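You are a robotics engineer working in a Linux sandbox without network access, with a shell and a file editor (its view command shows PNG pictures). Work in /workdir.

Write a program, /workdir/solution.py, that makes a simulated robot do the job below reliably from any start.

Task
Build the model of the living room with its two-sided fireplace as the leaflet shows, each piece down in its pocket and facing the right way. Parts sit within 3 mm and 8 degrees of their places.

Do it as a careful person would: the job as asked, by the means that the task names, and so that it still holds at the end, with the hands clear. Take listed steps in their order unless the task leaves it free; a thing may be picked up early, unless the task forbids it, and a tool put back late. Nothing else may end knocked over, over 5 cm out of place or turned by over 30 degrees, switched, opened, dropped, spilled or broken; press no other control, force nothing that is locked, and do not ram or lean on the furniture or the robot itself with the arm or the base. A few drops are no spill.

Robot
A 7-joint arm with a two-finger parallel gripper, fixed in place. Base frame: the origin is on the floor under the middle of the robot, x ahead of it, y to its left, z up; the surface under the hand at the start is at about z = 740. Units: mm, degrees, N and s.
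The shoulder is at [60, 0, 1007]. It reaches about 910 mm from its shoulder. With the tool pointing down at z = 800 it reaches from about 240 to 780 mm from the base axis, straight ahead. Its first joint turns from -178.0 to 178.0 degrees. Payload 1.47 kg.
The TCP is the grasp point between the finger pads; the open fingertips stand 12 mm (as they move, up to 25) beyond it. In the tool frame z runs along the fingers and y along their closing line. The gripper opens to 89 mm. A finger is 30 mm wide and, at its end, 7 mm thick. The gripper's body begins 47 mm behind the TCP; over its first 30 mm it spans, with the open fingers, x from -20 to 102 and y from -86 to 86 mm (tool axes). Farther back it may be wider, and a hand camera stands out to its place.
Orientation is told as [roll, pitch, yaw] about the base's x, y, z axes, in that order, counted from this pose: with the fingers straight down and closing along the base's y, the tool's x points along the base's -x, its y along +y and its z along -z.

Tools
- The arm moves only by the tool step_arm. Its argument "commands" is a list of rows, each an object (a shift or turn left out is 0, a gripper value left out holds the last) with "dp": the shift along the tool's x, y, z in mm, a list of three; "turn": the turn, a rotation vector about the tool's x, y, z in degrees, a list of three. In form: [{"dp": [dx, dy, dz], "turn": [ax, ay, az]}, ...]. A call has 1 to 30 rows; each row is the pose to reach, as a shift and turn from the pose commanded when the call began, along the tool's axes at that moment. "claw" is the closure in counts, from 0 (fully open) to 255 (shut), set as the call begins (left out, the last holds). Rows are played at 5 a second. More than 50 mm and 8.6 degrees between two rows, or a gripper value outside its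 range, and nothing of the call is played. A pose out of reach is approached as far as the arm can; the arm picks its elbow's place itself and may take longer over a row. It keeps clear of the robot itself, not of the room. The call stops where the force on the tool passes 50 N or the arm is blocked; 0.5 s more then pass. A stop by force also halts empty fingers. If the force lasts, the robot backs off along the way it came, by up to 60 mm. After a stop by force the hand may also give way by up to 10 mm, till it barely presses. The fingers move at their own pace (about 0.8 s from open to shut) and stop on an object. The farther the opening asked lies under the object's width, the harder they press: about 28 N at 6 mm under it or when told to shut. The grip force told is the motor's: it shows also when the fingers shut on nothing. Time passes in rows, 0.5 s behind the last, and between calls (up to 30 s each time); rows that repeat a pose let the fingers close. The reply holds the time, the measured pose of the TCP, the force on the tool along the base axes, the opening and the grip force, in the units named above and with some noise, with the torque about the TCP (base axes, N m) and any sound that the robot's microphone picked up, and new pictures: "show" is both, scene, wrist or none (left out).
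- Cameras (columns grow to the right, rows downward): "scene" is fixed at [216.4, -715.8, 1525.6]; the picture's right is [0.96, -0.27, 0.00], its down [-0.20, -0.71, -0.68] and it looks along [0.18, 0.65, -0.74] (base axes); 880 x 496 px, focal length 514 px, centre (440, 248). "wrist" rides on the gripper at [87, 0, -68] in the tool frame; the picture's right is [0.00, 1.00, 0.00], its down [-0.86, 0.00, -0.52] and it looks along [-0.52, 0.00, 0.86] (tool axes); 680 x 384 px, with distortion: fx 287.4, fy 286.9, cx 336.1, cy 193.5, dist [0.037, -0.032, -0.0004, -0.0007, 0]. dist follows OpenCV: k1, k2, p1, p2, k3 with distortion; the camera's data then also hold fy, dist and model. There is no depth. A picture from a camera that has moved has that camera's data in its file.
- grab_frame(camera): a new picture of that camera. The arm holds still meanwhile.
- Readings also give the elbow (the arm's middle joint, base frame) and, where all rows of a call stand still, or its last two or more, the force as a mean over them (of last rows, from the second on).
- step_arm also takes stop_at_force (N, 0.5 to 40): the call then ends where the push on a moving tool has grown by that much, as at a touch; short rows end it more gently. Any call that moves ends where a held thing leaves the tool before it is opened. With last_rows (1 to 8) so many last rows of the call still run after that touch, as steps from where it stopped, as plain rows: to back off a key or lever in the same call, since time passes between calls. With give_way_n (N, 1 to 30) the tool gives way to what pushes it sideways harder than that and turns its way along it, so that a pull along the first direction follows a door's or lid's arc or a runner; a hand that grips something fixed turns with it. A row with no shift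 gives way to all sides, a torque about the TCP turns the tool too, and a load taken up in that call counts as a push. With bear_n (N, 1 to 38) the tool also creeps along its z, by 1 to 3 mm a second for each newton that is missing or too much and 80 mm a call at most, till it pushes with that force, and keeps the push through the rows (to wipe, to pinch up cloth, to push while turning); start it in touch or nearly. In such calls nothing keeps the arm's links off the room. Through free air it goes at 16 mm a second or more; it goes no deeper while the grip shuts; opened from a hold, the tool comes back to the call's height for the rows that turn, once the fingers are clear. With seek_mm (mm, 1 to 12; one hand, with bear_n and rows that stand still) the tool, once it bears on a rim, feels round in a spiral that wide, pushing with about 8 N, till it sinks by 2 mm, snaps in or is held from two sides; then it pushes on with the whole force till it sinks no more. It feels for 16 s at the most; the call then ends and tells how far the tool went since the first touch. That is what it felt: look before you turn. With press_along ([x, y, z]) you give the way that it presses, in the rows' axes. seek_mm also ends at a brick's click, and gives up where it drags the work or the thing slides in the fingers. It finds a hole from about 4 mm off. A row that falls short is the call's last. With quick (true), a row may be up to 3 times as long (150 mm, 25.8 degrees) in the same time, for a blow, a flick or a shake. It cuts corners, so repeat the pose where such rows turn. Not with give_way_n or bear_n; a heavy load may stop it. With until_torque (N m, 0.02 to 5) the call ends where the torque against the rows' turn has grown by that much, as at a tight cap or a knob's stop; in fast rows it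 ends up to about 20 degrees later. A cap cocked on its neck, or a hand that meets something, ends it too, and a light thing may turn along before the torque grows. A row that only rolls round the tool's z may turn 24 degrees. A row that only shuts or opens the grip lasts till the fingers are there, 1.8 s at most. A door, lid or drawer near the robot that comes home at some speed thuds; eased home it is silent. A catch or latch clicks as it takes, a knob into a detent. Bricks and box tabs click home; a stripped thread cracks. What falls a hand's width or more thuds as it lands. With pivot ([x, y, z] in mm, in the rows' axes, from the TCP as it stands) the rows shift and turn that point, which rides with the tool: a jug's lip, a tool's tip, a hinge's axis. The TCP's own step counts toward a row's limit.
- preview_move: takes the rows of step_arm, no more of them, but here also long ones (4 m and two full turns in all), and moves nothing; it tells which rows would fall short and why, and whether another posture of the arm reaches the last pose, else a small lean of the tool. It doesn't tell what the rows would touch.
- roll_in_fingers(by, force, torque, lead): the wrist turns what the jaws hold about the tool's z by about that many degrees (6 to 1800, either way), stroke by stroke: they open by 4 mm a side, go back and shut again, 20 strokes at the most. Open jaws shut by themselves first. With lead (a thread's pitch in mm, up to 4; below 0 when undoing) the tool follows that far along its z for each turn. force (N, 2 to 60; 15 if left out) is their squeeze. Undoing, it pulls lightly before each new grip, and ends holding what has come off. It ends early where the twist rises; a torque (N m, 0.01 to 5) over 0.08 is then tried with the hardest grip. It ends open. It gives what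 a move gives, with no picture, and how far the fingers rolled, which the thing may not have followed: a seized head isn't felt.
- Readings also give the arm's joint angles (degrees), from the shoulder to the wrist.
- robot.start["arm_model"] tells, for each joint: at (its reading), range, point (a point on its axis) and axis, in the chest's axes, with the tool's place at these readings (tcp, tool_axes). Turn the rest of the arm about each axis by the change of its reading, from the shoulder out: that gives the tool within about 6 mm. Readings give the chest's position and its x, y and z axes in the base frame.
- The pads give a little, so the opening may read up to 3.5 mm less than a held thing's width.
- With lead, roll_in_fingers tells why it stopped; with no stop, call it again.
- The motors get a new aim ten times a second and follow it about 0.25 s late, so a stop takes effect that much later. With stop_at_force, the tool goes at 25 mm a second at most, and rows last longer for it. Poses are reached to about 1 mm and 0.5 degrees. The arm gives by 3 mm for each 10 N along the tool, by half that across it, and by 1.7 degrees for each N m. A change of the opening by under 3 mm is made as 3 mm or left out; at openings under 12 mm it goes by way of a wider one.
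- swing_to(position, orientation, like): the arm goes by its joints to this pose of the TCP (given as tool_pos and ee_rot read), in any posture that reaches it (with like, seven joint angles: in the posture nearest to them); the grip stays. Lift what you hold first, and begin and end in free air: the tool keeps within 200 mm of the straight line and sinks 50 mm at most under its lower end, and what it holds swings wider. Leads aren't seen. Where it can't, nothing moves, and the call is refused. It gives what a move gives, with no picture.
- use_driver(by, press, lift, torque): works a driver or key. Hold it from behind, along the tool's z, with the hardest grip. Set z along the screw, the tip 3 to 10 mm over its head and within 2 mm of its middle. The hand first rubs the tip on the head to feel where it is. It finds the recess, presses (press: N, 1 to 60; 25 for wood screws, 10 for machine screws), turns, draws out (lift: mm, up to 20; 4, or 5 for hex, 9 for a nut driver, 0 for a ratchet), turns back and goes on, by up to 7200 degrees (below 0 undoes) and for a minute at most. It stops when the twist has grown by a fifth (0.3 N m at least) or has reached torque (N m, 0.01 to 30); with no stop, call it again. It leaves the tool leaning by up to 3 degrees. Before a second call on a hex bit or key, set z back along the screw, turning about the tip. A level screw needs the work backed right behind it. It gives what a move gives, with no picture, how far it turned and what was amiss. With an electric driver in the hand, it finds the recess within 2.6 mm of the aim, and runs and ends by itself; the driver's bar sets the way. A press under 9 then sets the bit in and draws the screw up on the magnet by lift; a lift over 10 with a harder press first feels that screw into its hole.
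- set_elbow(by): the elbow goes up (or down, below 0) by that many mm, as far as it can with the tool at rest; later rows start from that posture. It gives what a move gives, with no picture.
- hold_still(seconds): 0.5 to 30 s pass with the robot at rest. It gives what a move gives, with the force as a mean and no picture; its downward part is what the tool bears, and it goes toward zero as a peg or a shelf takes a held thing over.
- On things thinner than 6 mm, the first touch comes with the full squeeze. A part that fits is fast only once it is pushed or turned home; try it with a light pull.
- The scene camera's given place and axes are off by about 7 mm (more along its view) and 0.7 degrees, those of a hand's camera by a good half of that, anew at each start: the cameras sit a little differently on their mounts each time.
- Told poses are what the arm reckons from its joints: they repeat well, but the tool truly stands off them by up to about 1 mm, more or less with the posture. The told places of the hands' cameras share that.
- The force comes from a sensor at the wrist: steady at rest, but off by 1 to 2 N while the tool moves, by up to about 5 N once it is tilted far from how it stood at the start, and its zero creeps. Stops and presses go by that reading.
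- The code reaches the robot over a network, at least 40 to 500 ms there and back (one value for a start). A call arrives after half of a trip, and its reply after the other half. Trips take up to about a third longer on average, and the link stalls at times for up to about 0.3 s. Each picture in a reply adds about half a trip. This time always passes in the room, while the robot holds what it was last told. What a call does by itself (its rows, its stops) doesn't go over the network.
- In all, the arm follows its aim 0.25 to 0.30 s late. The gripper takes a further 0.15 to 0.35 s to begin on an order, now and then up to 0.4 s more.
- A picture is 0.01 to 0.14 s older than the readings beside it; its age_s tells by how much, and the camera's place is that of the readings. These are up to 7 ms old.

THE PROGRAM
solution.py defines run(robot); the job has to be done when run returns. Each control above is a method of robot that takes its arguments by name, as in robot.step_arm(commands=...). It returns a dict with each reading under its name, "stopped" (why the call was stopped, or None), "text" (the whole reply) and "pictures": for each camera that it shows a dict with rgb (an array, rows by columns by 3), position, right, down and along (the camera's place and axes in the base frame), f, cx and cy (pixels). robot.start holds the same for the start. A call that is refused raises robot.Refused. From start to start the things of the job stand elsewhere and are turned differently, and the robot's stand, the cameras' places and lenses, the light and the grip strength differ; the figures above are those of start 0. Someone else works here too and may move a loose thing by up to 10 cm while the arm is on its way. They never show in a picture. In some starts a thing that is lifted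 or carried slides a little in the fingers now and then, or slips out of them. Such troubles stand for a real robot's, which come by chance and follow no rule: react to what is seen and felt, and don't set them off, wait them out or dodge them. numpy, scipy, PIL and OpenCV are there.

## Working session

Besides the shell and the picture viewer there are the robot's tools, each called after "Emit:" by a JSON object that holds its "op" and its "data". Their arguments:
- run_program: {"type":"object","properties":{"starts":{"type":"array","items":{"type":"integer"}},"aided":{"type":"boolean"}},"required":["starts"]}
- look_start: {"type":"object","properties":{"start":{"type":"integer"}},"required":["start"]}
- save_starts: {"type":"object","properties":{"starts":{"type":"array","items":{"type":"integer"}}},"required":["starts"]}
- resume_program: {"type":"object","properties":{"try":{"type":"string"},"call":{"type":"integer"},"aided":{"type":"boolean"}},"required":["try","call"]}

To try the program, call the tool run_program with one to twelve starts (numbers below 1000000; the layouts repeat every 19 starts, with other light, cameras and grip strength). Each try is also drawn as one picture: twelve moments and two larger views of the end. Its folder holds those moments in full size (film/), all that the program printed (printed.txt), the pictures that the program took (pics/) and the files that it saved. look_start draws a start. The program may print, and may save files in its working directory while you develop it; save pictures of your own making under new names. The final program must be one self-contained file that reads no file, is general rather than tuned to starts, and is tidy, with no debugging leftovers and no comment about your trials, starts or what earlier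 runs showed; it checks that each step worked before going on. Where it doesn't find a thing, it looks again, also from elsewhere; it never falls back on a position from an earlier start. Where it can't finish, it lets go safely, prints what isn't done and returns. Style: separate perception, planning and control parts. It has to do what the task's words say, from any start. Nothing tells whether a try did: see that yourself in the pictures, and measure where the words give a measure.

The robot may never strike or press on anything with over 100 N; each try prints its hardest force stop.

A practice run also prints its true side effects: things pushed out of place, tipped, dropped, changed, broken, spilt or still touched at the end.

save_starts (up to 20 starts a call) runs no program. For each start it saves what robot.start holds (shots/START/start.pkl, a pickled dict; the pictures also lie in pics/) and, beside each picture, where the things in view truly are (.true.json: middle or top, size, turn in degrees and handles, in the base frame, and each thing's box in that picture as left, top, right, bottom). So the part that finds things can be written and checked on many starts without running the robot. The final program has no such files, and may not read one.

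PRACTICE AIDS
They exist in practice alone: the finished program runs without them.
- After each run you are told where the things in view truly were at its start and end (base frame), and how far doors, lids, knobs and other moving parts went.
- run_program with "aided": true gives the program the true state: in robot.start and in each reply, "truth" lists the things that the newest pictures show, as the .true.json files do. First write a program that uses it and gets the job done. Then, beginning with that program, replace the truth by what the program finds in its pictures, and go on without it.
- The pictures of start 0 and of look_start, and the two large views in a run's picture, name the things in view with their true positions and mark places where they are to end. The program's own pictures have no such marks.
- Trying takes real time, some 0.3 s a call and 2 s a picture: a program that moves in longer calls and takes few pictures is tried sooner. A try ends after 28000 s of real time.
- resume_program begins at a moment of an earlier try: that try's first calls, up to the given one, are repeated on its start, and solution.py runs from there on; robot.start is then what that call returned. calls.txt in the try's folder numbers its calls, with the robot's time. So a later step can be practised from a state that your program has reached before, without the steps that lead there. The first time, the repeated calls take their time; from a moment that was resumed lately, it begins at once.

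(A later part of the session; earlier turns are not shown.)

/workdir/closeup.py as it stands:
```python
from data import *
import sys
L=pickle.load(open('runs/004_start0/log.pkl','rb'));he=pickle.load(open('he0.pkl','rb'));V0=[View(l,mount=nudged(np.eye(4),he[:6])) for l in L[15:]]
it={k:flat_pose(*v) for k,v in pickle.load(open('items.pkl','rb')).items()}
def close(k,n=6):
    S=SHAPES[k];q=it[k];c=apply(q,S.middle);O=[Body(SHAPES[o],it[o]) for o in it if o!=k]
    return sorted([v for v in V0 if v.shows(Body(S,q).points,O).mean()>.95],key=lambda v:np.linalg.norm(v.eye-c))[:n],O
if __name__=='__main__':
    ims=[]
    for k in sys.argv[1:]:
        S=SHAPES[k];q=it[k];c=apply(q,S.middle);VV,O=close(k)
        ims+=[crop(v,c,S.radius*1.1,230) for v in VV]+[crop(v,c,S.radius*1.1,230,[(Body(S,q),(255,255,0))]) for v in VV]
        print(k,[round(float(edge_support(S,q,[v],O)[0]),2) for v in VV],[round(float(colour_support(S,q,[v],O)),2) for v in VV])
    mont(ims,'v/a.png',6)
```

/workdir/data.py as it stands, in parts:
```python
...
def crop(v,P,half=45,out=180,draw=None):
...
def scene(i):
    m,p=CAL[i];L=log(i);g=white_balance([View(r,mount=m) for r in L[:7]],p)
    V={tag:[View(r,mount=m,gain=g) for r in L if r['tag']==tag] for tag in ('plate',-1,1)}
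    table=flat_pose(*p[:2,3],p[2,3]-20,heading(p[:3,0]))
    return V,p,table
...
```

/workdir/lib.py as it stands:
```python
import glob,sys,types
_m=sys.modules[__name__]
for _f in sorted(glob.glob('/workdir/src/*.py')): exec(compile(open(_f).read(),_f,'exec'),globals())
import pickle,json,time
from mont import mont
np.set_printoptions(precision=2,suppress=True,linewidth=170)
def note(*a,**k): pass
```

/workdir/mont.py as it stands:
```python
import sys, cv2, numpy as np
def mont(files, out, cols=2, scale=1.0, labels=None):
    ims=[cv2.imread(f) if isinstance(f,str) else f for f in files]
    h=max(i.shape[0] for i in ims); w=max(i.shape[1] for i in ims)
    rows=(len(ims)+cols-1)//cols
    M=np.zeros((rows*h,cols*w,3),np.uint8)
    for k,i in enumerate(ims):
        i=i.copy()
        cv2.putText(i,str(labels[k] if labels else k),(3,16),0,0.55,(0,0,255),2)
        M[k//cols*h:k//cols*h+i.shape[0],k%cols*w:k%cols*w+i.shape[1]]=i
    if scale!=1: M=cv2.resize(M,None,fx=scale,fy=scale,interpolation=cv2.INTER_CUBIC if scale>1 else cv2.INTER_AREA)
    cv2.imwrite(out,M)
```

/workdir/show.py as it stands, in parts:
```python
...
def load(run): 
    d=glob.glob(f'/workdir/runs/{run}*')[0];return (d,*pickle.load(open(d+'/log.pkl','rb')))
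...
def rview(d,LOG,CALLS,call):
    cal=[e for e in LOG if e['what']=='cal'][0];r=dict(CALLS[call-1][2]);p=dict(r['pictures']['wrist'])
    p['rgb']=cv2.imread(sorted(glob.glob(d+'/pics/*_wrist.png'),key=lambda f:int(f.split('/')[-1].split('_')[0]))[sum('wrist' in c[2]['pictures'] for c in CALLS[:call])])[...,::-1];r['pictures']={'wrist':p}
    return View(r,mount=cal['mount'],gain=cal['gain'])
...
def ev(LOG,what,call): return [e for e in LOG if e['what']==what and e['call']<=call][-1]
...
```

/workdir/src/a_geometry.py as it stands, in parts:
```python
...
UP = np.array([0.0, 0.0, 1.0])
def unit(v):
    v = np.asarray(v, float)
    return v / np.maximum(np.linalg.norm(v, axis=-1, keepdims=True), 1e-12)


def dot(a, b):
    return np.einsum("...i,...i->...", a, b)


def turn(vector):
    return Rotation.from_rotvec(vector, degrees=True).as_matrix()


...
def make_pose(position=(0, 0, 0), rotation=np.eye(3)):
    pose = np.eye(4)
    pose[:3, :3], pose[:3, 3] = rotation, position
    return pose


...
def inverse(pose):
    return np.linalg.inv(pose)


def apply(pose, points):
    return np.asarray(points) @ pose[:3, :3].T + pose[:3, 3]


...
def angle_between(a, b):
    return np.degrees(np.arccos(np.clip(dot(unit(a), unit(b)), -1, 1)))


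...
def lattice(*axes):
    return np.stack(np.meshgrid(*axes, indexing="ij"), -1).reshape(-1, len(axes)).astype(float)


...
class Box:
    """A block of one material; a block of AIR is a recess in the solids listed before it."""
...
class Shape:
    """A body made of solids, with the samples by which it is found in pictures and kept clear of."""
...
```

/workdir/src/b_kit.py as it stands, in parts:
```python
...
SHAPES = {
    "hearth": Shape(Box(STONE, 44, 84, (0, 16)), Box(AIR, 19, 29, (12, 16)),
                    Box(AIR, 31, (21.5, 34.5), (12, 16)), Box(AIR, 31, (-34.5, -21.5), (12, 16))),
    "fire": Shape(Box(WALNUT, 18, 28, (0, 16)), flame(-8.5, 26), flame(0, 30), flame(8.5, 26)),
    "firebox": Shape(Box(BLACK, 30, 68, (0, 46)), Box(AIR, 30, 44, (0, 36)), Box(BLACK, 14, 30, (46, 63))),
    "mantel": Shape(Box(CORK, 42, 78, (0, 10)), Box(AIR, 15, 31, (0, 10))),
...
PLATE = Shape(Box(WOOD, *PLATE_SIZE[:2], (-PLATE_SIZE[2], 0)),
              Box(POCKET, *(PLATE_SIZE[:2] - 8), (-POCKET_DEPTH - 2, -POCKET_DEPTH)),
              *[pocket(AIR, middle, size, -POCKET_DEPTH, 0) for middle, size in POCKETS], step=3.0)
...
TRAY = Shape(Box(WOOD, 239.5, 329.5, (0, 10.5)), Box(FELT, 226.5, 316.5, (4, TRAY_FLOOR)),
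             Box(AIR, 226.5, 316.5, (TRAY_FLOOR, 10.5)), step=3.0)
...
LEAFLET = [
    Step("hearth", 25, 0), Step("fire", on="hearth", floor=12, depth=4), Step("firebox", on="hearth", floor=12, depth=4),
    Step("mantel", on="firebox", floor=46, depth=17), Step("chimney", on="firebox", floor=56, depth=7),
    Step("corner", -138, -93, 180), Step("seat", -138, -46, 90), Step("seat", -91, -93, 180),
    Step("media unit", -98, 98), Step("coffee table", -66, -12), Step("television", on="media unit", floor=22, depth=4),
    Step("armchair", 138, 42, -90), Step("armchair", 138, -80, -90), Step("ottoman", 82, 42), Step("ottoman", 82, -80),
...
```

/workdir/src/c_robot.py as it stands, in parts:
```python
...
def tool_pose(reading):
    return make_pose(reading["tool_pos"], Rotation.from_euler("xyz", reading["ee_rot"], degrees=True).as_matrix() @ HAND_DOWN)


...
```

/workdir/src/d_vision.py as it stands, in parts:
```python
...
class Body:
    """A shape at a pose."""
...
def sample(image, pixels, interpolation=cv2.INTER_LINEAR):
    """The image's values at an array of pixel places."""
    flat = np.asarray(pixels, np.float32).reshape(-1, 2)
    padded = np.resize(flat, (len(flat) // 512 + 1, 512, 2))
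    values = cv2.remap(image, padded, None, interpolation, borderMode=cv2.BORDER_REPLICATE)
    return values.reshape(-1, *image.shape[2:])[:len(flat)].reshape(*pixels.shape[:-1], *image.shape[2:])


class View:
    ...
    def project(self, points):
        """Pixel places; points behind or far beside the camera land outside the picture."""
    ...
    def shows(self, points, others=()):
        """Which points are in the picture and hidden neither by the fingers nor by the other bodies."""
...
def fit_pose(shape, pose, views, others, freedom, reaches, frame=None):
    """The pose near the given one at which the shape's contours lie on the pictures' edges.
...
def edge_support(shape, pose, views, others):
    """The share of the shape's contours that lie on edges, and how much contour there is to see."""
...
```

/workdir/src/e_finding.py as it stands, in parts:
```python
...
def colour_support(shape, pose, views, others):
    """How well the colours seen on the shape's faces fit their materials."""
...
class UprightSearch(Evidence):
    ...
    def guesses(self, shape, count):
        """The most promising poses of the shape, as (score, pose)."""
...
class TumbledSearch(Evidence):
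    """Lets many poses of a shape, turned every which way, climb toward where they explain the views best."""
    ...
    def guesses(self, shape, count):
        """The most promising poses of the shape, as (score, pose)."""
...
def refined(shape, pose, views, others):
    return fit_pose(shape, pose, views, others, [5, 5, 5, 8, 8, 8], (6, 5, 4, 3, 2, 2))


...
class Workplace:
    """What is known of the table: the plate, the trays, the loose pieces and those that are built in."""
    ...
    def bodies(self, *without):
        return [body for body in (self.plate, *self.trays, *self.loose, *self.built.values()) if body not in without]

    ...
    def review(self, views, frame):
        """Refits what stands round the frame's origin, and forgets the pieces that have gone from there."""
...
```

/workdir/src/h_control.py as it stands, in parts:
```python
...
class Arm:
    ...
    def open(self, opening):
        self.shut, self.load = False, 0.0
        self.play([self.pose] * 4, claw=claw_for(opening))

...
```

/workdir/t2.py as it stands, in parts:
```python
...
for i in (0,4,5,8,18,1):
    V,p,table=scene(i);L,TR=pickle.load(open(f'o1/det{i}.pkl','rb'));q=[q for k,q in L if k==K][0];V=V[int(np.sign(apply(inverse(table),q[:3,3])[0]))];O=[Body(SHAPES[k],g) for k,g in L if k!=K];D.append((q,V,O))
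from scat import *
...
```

View /workdir/v/a.png

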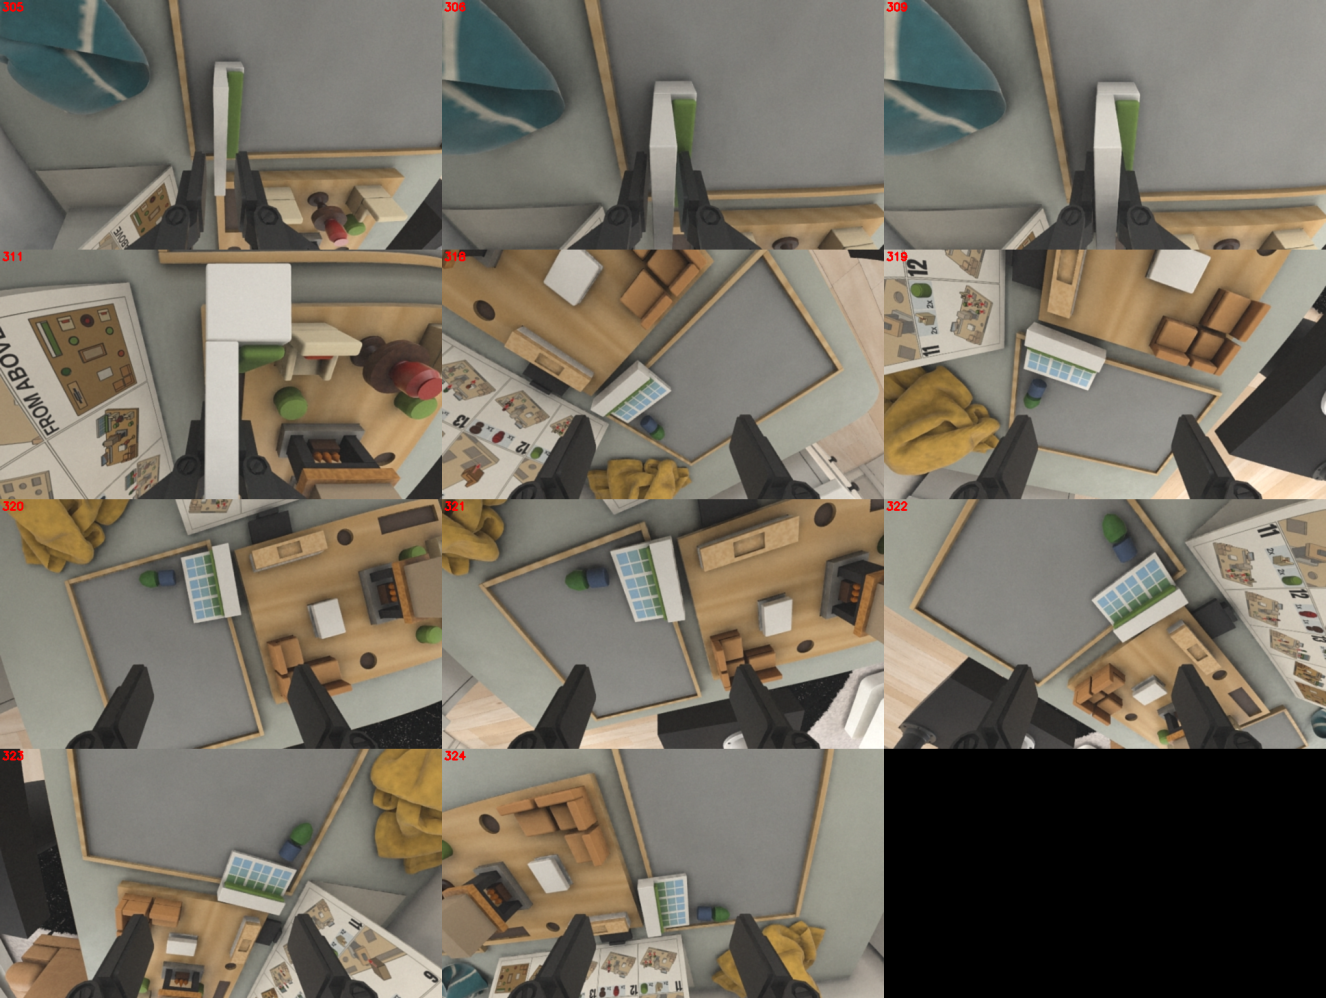

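```bash
cd /workdir && export OMP_NUM_THREADS=1 OPENBLAS_NUM_THREADS=1; cat > stock.py <<'EOF'
from show import *
from data import crop
def stock(r,call,k=0):
    d,LOG,CALLS,st=load(r);S=[e for e in LOG if e['what']=='stock' and e['call']==call][k]
    pics=[k+1 for k,c in enumerate(CALLS) if 'wrist' in c[2]['pictures'] and k<call]
    V=[rview(d,LOG,CALLS,[p for p in pics if np.allclose(tool_pose(CALLS[p-1][2]),t)][-1]) for t in S['tools']]
    W=Workplace(S['table'],Body(PLATE,S['plate'],'plate'),[Body(TRAY,q,'tray') for q in S['trays']],[Body(SHAPES[k],q,k) for k,q in S['loose']],{LEAFLET[i]:Body(SHAPES[LEAFLET[i].kind],q,LEAFLET[i].kind) for i,q in S['built']})
    return W,V,S['frame'],LOG
EOF
python3 show.py 018_start2 296 340 sight closed insert place| cut -c1-200; cat > t.py <<'EOF'
from stock import *
for r in '018_start36 018_start22 018_start2 018_start8'.split():
    d,LOG,CALLS,st=load(r)
    print(r,[(ev(LOG,'plan',e['call'])['kind'],float(ev(LOG,'closed',e['call']+3)['off'][2].round(1))) for e in LOG if e['what']=='floor'])
d,LOG,CALLS,st=load('018_start2');ims=[]
for c in (297,298,299,300,301,302,303,304,305):
    if 'wrist' in CALLS[c-1][2]['pictures']:
        v=rview(d,LOG,CALLS,c);e=[e for e in LOG if e['call']==c and e['what'] in('sight','closed','grip')][-1]
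        b=Body(SHAPES['vase'],e['pose'] if 'pose' in e else v.tool@e['grip']);ims.append(crop(v,b.middle,28,250,[(b,(255,255,0))]))
W,V,F,_=stock('018_start2',26,1);b=Body(SHAPES['vase'],ev(LOG,'plan',296)['source'])
ims=ims[:5]+[crop(v,b.middle,28,250,[(b,(255,255,0))]) for v in V[:5]]
W,V,F,_=stock('018_start36',324);ims+=[crop(v,apply(W.table,[-220,85,15]),70,250) for v in V[:5]]
mont(ims,'v/a.png',5)
EOF
python3 t.py
```

```text
297 sight cpu=68.70 kind=vase moved=[ 0.24 -0.25  0.02 -0.    0.   -0.06] credit=0.66
299 sight cpu=68.77 kind=vase moved=[ 0.14  0.16  0.13  0.   -0.    0.07] credit=0.42
301 closed cpu=68.81 kind=vase width=21.10 want=20.00 off=[ 1.02  0.19  0.27  0.09 -0.16 -0.15] marks=85
303 place cpu=68.99 moved=[-0.47  0.47  0.4   0.02 -0.    0.04] support=0.64 72.52
304 place cpu=69.09 moved=[-0.06 -0.09 -0.1  -0.01 -0.04  0.02] support=0.48 58.06
307 insert cpu=69.10 kind=vase first=4.55 left=4.35 err=[-0.22  0.3   6.65  0.2  -0.15  0.  ] force=[0.0, 0.7, 2.0]
309 place cpu=69.20 moved=[ 0.09 -0.1   0.08  0.01 -0.    0.  ] support=0.51 58.43
312 insert cpu=69.21 kind=vase first=4.29 left=4.09 err=[ 0.1   0.31  7.39 -0.26  0.08 -0.  ] force=[0.3, 0.2, 4.0]
314 place cpu=69.31 moved=[ 0.01 -0.18  0.1   0.01 -0.01  0.01] support=0.49 58.58
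318 insert cpu=69.32 kind=vase first=4.91 left=4.81 err=[ 1.56 -0.02  6.51  0.15 -0.12  0.  ] force=[0.2, 0.9, 2.1]
320 place cpu=69.43 moved=[ 0.12  0.45  0.03 -0.    0.01  0.01] support=0.48 57.55
326 insert cpu=69.45 kind=vase first=4.12 left=4.02 err=[-1.59 -0.57  6.22 -0.04  0.29 -0.  ] force=[0.2, 0.8, 2.6]
328 place cpu=69.55 moved=[ 0.35 -0.23 -0.19 -0.   -0.01  0.01] support=0.47 57.74
334 insert cpu=69.57 kind=vase first=4.49 left=4.29 err=[ 1.27  1.42  5.89  0.24  0.17 -0.  ] force=[0.1, 0.2, 3.2]
336 place cpu=69.65 moved=[-0.07 -0.12  0.19  0.    0.03 -0.  ] support=0.48 58.09
338 insert cpu=69.66 kind=vase first=0.84 left=0.84 err=[-0.58 -1.64  6.74 -0.28  0.36  0.  ] force=[-0.2, 0.3, 0.3]
018_start36 [('window', 2.9)]
018_start22 []
018_start2 [('window', 3.6)]
018_start8 [('window', 3.0)]
```

View /workdir/v/a.png

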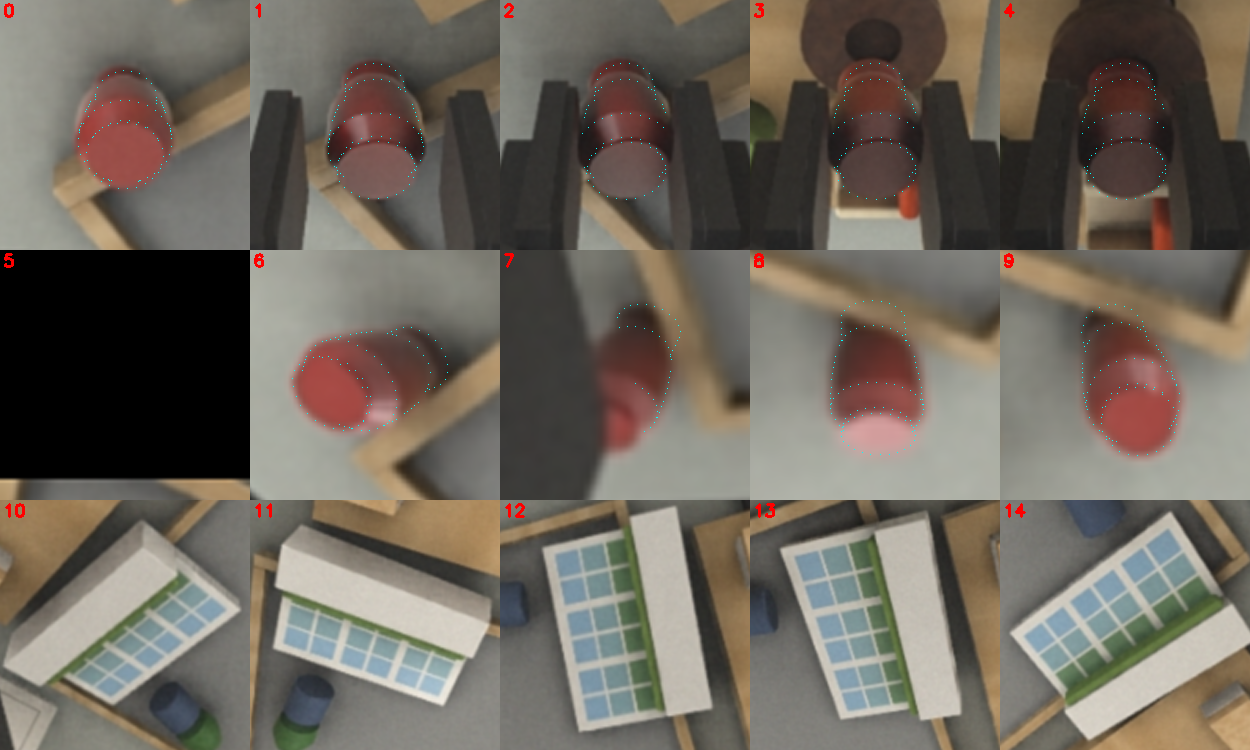

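```bash
cd /workdir && export OMP_NUM_THREADS=1 OPENBLAS_NUM_THREADS=1; cat > t.py <<'EOF'
from stock import *
import lib
W,V,F,_=stock('018_start36',324);W.review(V,F);S=SHAPES['window'];T=TumbledSearch(V,F,W)
R=[]
for sc,q in T.guesses(S,8):
    g=refined(S,q,V,W.bodies());b=Body(S,g);print(round(sc,2),apply(inverse(W.table),b.middle).round(),round(angle_between(g[:3,2],UP)),edge_support(S,g,V,W.bodies()),colour_support(S,g,V,W.bodies()))
best=None
for yaw in range(0,360,15):
    R=turn(UP*yaw)@turn([-90,0,0]);q=W.table@make_pose(np.array([-222,85,24])-R@S.middle,R)
    g=fit_pose(S,q,V,W.bodies(),[10,10,10,10,10,10],(14,12,9,6,4,3,2,2));s=edge_support(S,g,V,W.bodies())[0]*colour_support(S,g,V,W.bodies())
    if not best or s>best[0]: best=s,g
s,g=best;print(s,apply(inverse(W.table),apply(g,S.middle)),edge_support(S,g,V,W.bodies()),colour_support(S,g,V,W.bodies()));pickle.dump(g,open('o1/win.pkl','wb'))
P=lattice(np.arange(-56,56,.2),[3],np.arange(80,0,-.2));ims=[]
for v in sorted(V,key=lambda v:dot(unit(v.eye-g[:3,3]),g[:3,1]))[:2]:
    t=sample(v.image,v.project(apply(g,P))).reshape(560,400,3).transpose(1,0,2);print([t[int((80-z)*5),245].round() for z in range(28,72,4)])
    ims.append(t.clip(0,255)[...,::-1].astype(np.uint8).copy())
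ims+=[crop(v,apply(g,S.middle),70,400,[(Body(S,g),(255,0,255))]) for v in V[:2]]
mont(ims,'v/a.png',2)
EOF
python3 t.py
```

```text
0.73 [  -5. -165.   16.] 115 (np.float64(0.460397428666723), np.float64(571.0017485064749)) 0.8738439759256543
0.66 [-480.    7.   17.] 118 (np.float64(0.20731151378646023), np.float64(499.30173144518113)) 0.8547626012628453
0.66 [-482.  -29.    6.] 105 (np.float64(0.1318784358126249), np.float64(454.0235026483027)) 0.839699538085327
0.66 [-481.   46.   16.] 118 (np.float64(0.18322382609630358), np.float64(480.7595063304695)) 0.8497315313791419
0.65 [-458.   88.   35.] 102 (np.float64(0.2673194496403638), np.float64(715.7303251615272)) 0.8223932279258287
0.64 [-444.   53.   55.] 101 (np.float64(0.23930025476824582), np.float64(738.0472359387804)) 0.8263989734448708
0.64 [-439.   13.   26.] 52 (np.float64(0.3954252401481375), np.float64(653.537252544796)) 0.4942447891577637
0.64 [-470.   47.   34.] 137 (np.float64(0.23625009512611164), np.float64(574.2055420098586)) 0.8356468250902489
0.54651406555989 [-219.82   83.05   22.54] (np.float64(0.7956481778813215), np.float64(1862.4752485500103)) 0.6868790512600255
[array([ 95., 112.,  64.], dtype=float32), array([67., 85., 59.], dtype=float32), array([ 79., 100.,  73.], dtype=float32), array([108., 123., 100.], dtype=float32), array([114., 137., 136.], dtype=float32), array([117., 142., 142.], dtype=float32), array([116., 141., 145.], dtype=float32), array([163., 176., 176.], dtype=float32), array([125., 150., 167.], dtype=float32), array([125., 151., 167.], dtype=float32), array([125., 148., 161.], dtype=float32)]
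[array([85., 99., 59.], dtype=float32), array([ 81., 100.,  67.], dtype=float32), array([ 87., 109.,  82.], dtype=float32), array([116., 130., 108.], dtype=float32), array([120., 141., 141.], dtype=float32), array([124., 147., 151.], dtype=float32), array([126., 151., 153.], dtype=float32), array([173., 185., 186.], dtype=float32), array([134., 159., 177.], dtype=float32), array([132., 159., 175.], dtype=float32), array([135., 159., 174.], dtype=float32)]
```

View /workdir/v/a.png

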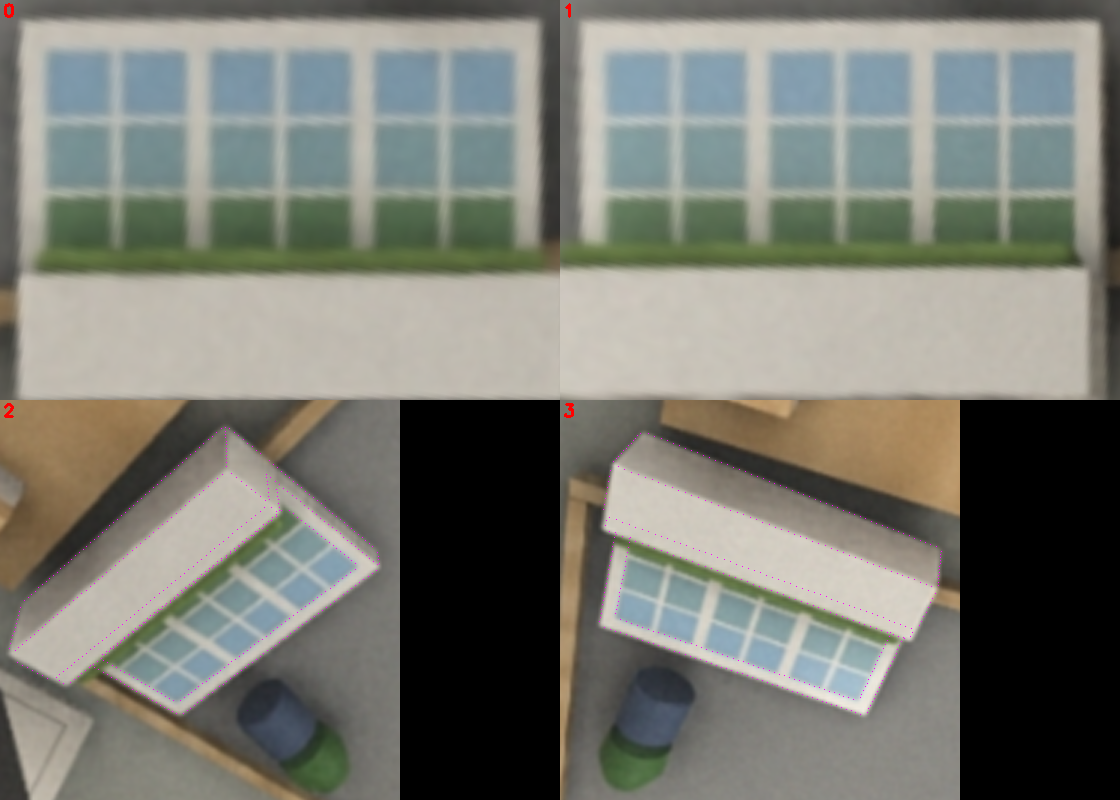

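```bash
cd /workdir && export OMP_NUM_THREADS=1 OPENBLAS_NUM_THREADS=1; cat > t.py <<'EOF'
from stock import *
from data import scene
import closeup
K='window';D=[];ims=[]
for i in range(19):
    V,p,table=scene(i);L,TR=pickle.load(open(f'o1/det{i}.pkl','rb'))
    P=apply(table,lattice(np.arange(-150,150,10),[-190,-170,-150],[0]));C=np.vstack([sample(v.image,v.project(P[v.shows(P)])) for v in V['plate']]);print(np.median(C,0).round(),np.percentile(C[:,1],[5,95]).round(),end=' ')
    if i in (0,3,4,8,13):
        q=[q for k,q in L if k==K][0];V=V[int(np.sign(apply(inverse(table),q[:3,3])[0]))];O=[Body(SHAPES[k],g) for k,g in L if k!=K];D.append((q,V,O))
VV,O=closeup.close(K,10);D.append((closeup.it[K],VV,O))
W,V,F,_=stock('018_start36',324);D+=[(pickle.load(open('o1/win.pkl','rb')),V,[W.plate,*W.trays])]
def shape(x): return Shape(Box(WHITE,104,26,(0,x[0])),Box(WHITE,104,(3,13),(x[0],76)),Box(LAWN,x[1],(x[2],3),(x[0],x[3]),1.5),*[Box(GLASS,(c-14,c+14),(3,4),(x[3],70)) for c in (-32.6,0,32.6)])
x=np.array([24,98,-11,29.])
def cost(x,pr=False):
    s=shape(x);r=np.array([edge_support(s,q,V,O)[0] for q,V,O in D])
    if pr: print(x,r,flush=True)
    return -r.sum()
print();print(np.array([edge_support(SHAPES[K],q,V,O)[0] for q,V,O in D]))
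for rep in range(2):
    s=shape(x);D=[(refined(s,q,V,O),V,O) for q,V,O in D];best=cost(x,True)
    for k in range(4):
        for d in (1,-1):
            while True:
                y=x.copy();y[k]+=d*(1 if k==1 else .5);c=cost(y)
                if c<best-.005: x,best=y,c
                else: break
cost(x,True);s=shape(x)
mont([crop(v,apply(q,s.middle),66,300,[(Body(s,q),(255,0,255))]) for q,V,O in D[2:6:3] for v in V[:4]],'v/a.png',4)
EOF
python3 t.py
```

```text
[170. 171. 161.] [154. 182.] [175. 177. 164.] [162. 191.] [171. 172. 160.] [157. 181.] [172. 174. 165.] [149. 197.] [174. 173. 162.] [153. 186.] [172. 174. 163.] [156. 187.] [171. 173. 163.] [159. 190.] [170. 172. 162.] [159. 184.] [169. 170. 159.] [149. 187.] [170. 173. 162.] [155. 188.] [167. 169. 158.] [154. 181.] [167. 170. 159.] [155. 184.] [168. 169. 159.] [153. 181.] [168. 170. 159.] [148. 188.] [169. 172. 160.] [155. 186.] [171. 172. 160.] [156. 195.] [167. 170. 160.] [158. 184.] [170. 170. 159.] [158. 189.] [171. 174. 162.] [161. 183.] 
[0.85 0.72 0.73 0.74 0.75 0.77 0.8 ]
[ 24.  98. -11.  29.] [0.86 0.72 0.72 0.74 0.73 0.78 0.92]
[ 24.   98.  -12.5  26.5] [0.88 0.78 0.83 0.84 0.84 0.83 0.91]
[ 24.  99. -13.  26.] [0.89 0.8  0.84 0.84 0.84 0.82 0.91]
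```

View /workdir/v/a.png

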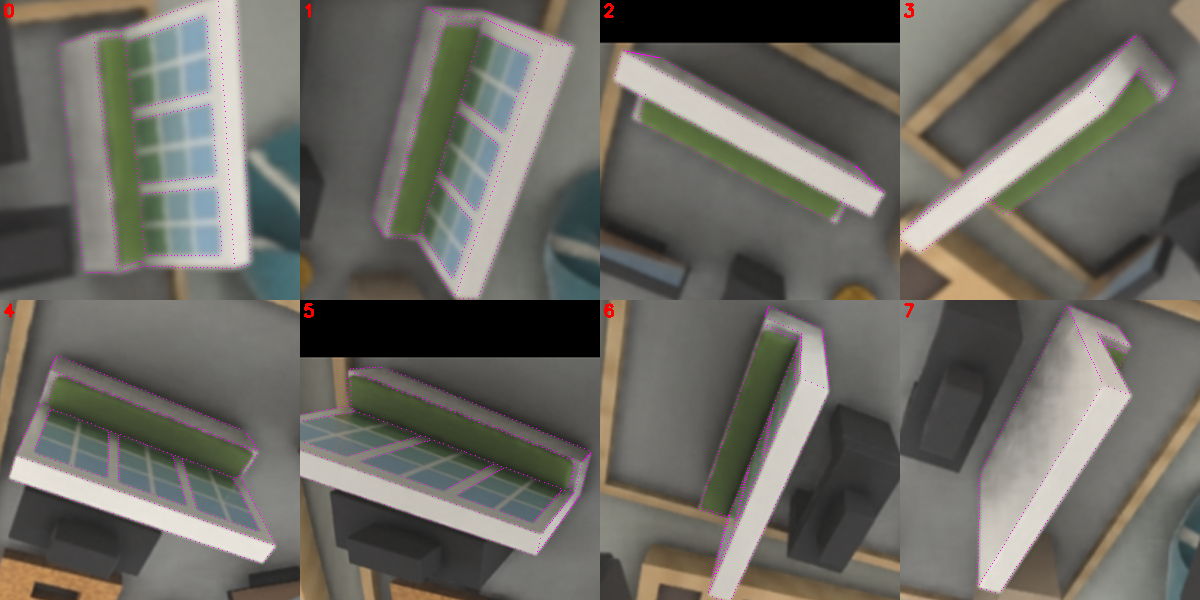

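```bash
cd /workdir && ls && wc -l src/*.py
```

```text
base0.py
brief.py
build.py
cal.pkl
closeup.py
crops.py
d1.pkl
d2.pkl
data.py
det.py
dev
dimfit.py
ed.py
geo.py
he0.pkl
held_test.py
items.pkl
joints.py
lathefit.py
lib.py
mont.py
o1
ott.py
pics
plan_test.py
platefit.py
plates.pkl
runs
scat.py
seq.py
shots
show.py
solution.py
src
src_v1
start0
stock.py
t.py
t2.py
topmap.py
v
ways.py
   358 src/a_geometry.py
   105 src/b_kit.py
    97 src/c_robot.py
   304 src/d_vision.py
   434 src/e_finding.py
   193 src/f_planning.py
   212 src/g_grasping.py
   474 src/h_control.py
  2177 total
```

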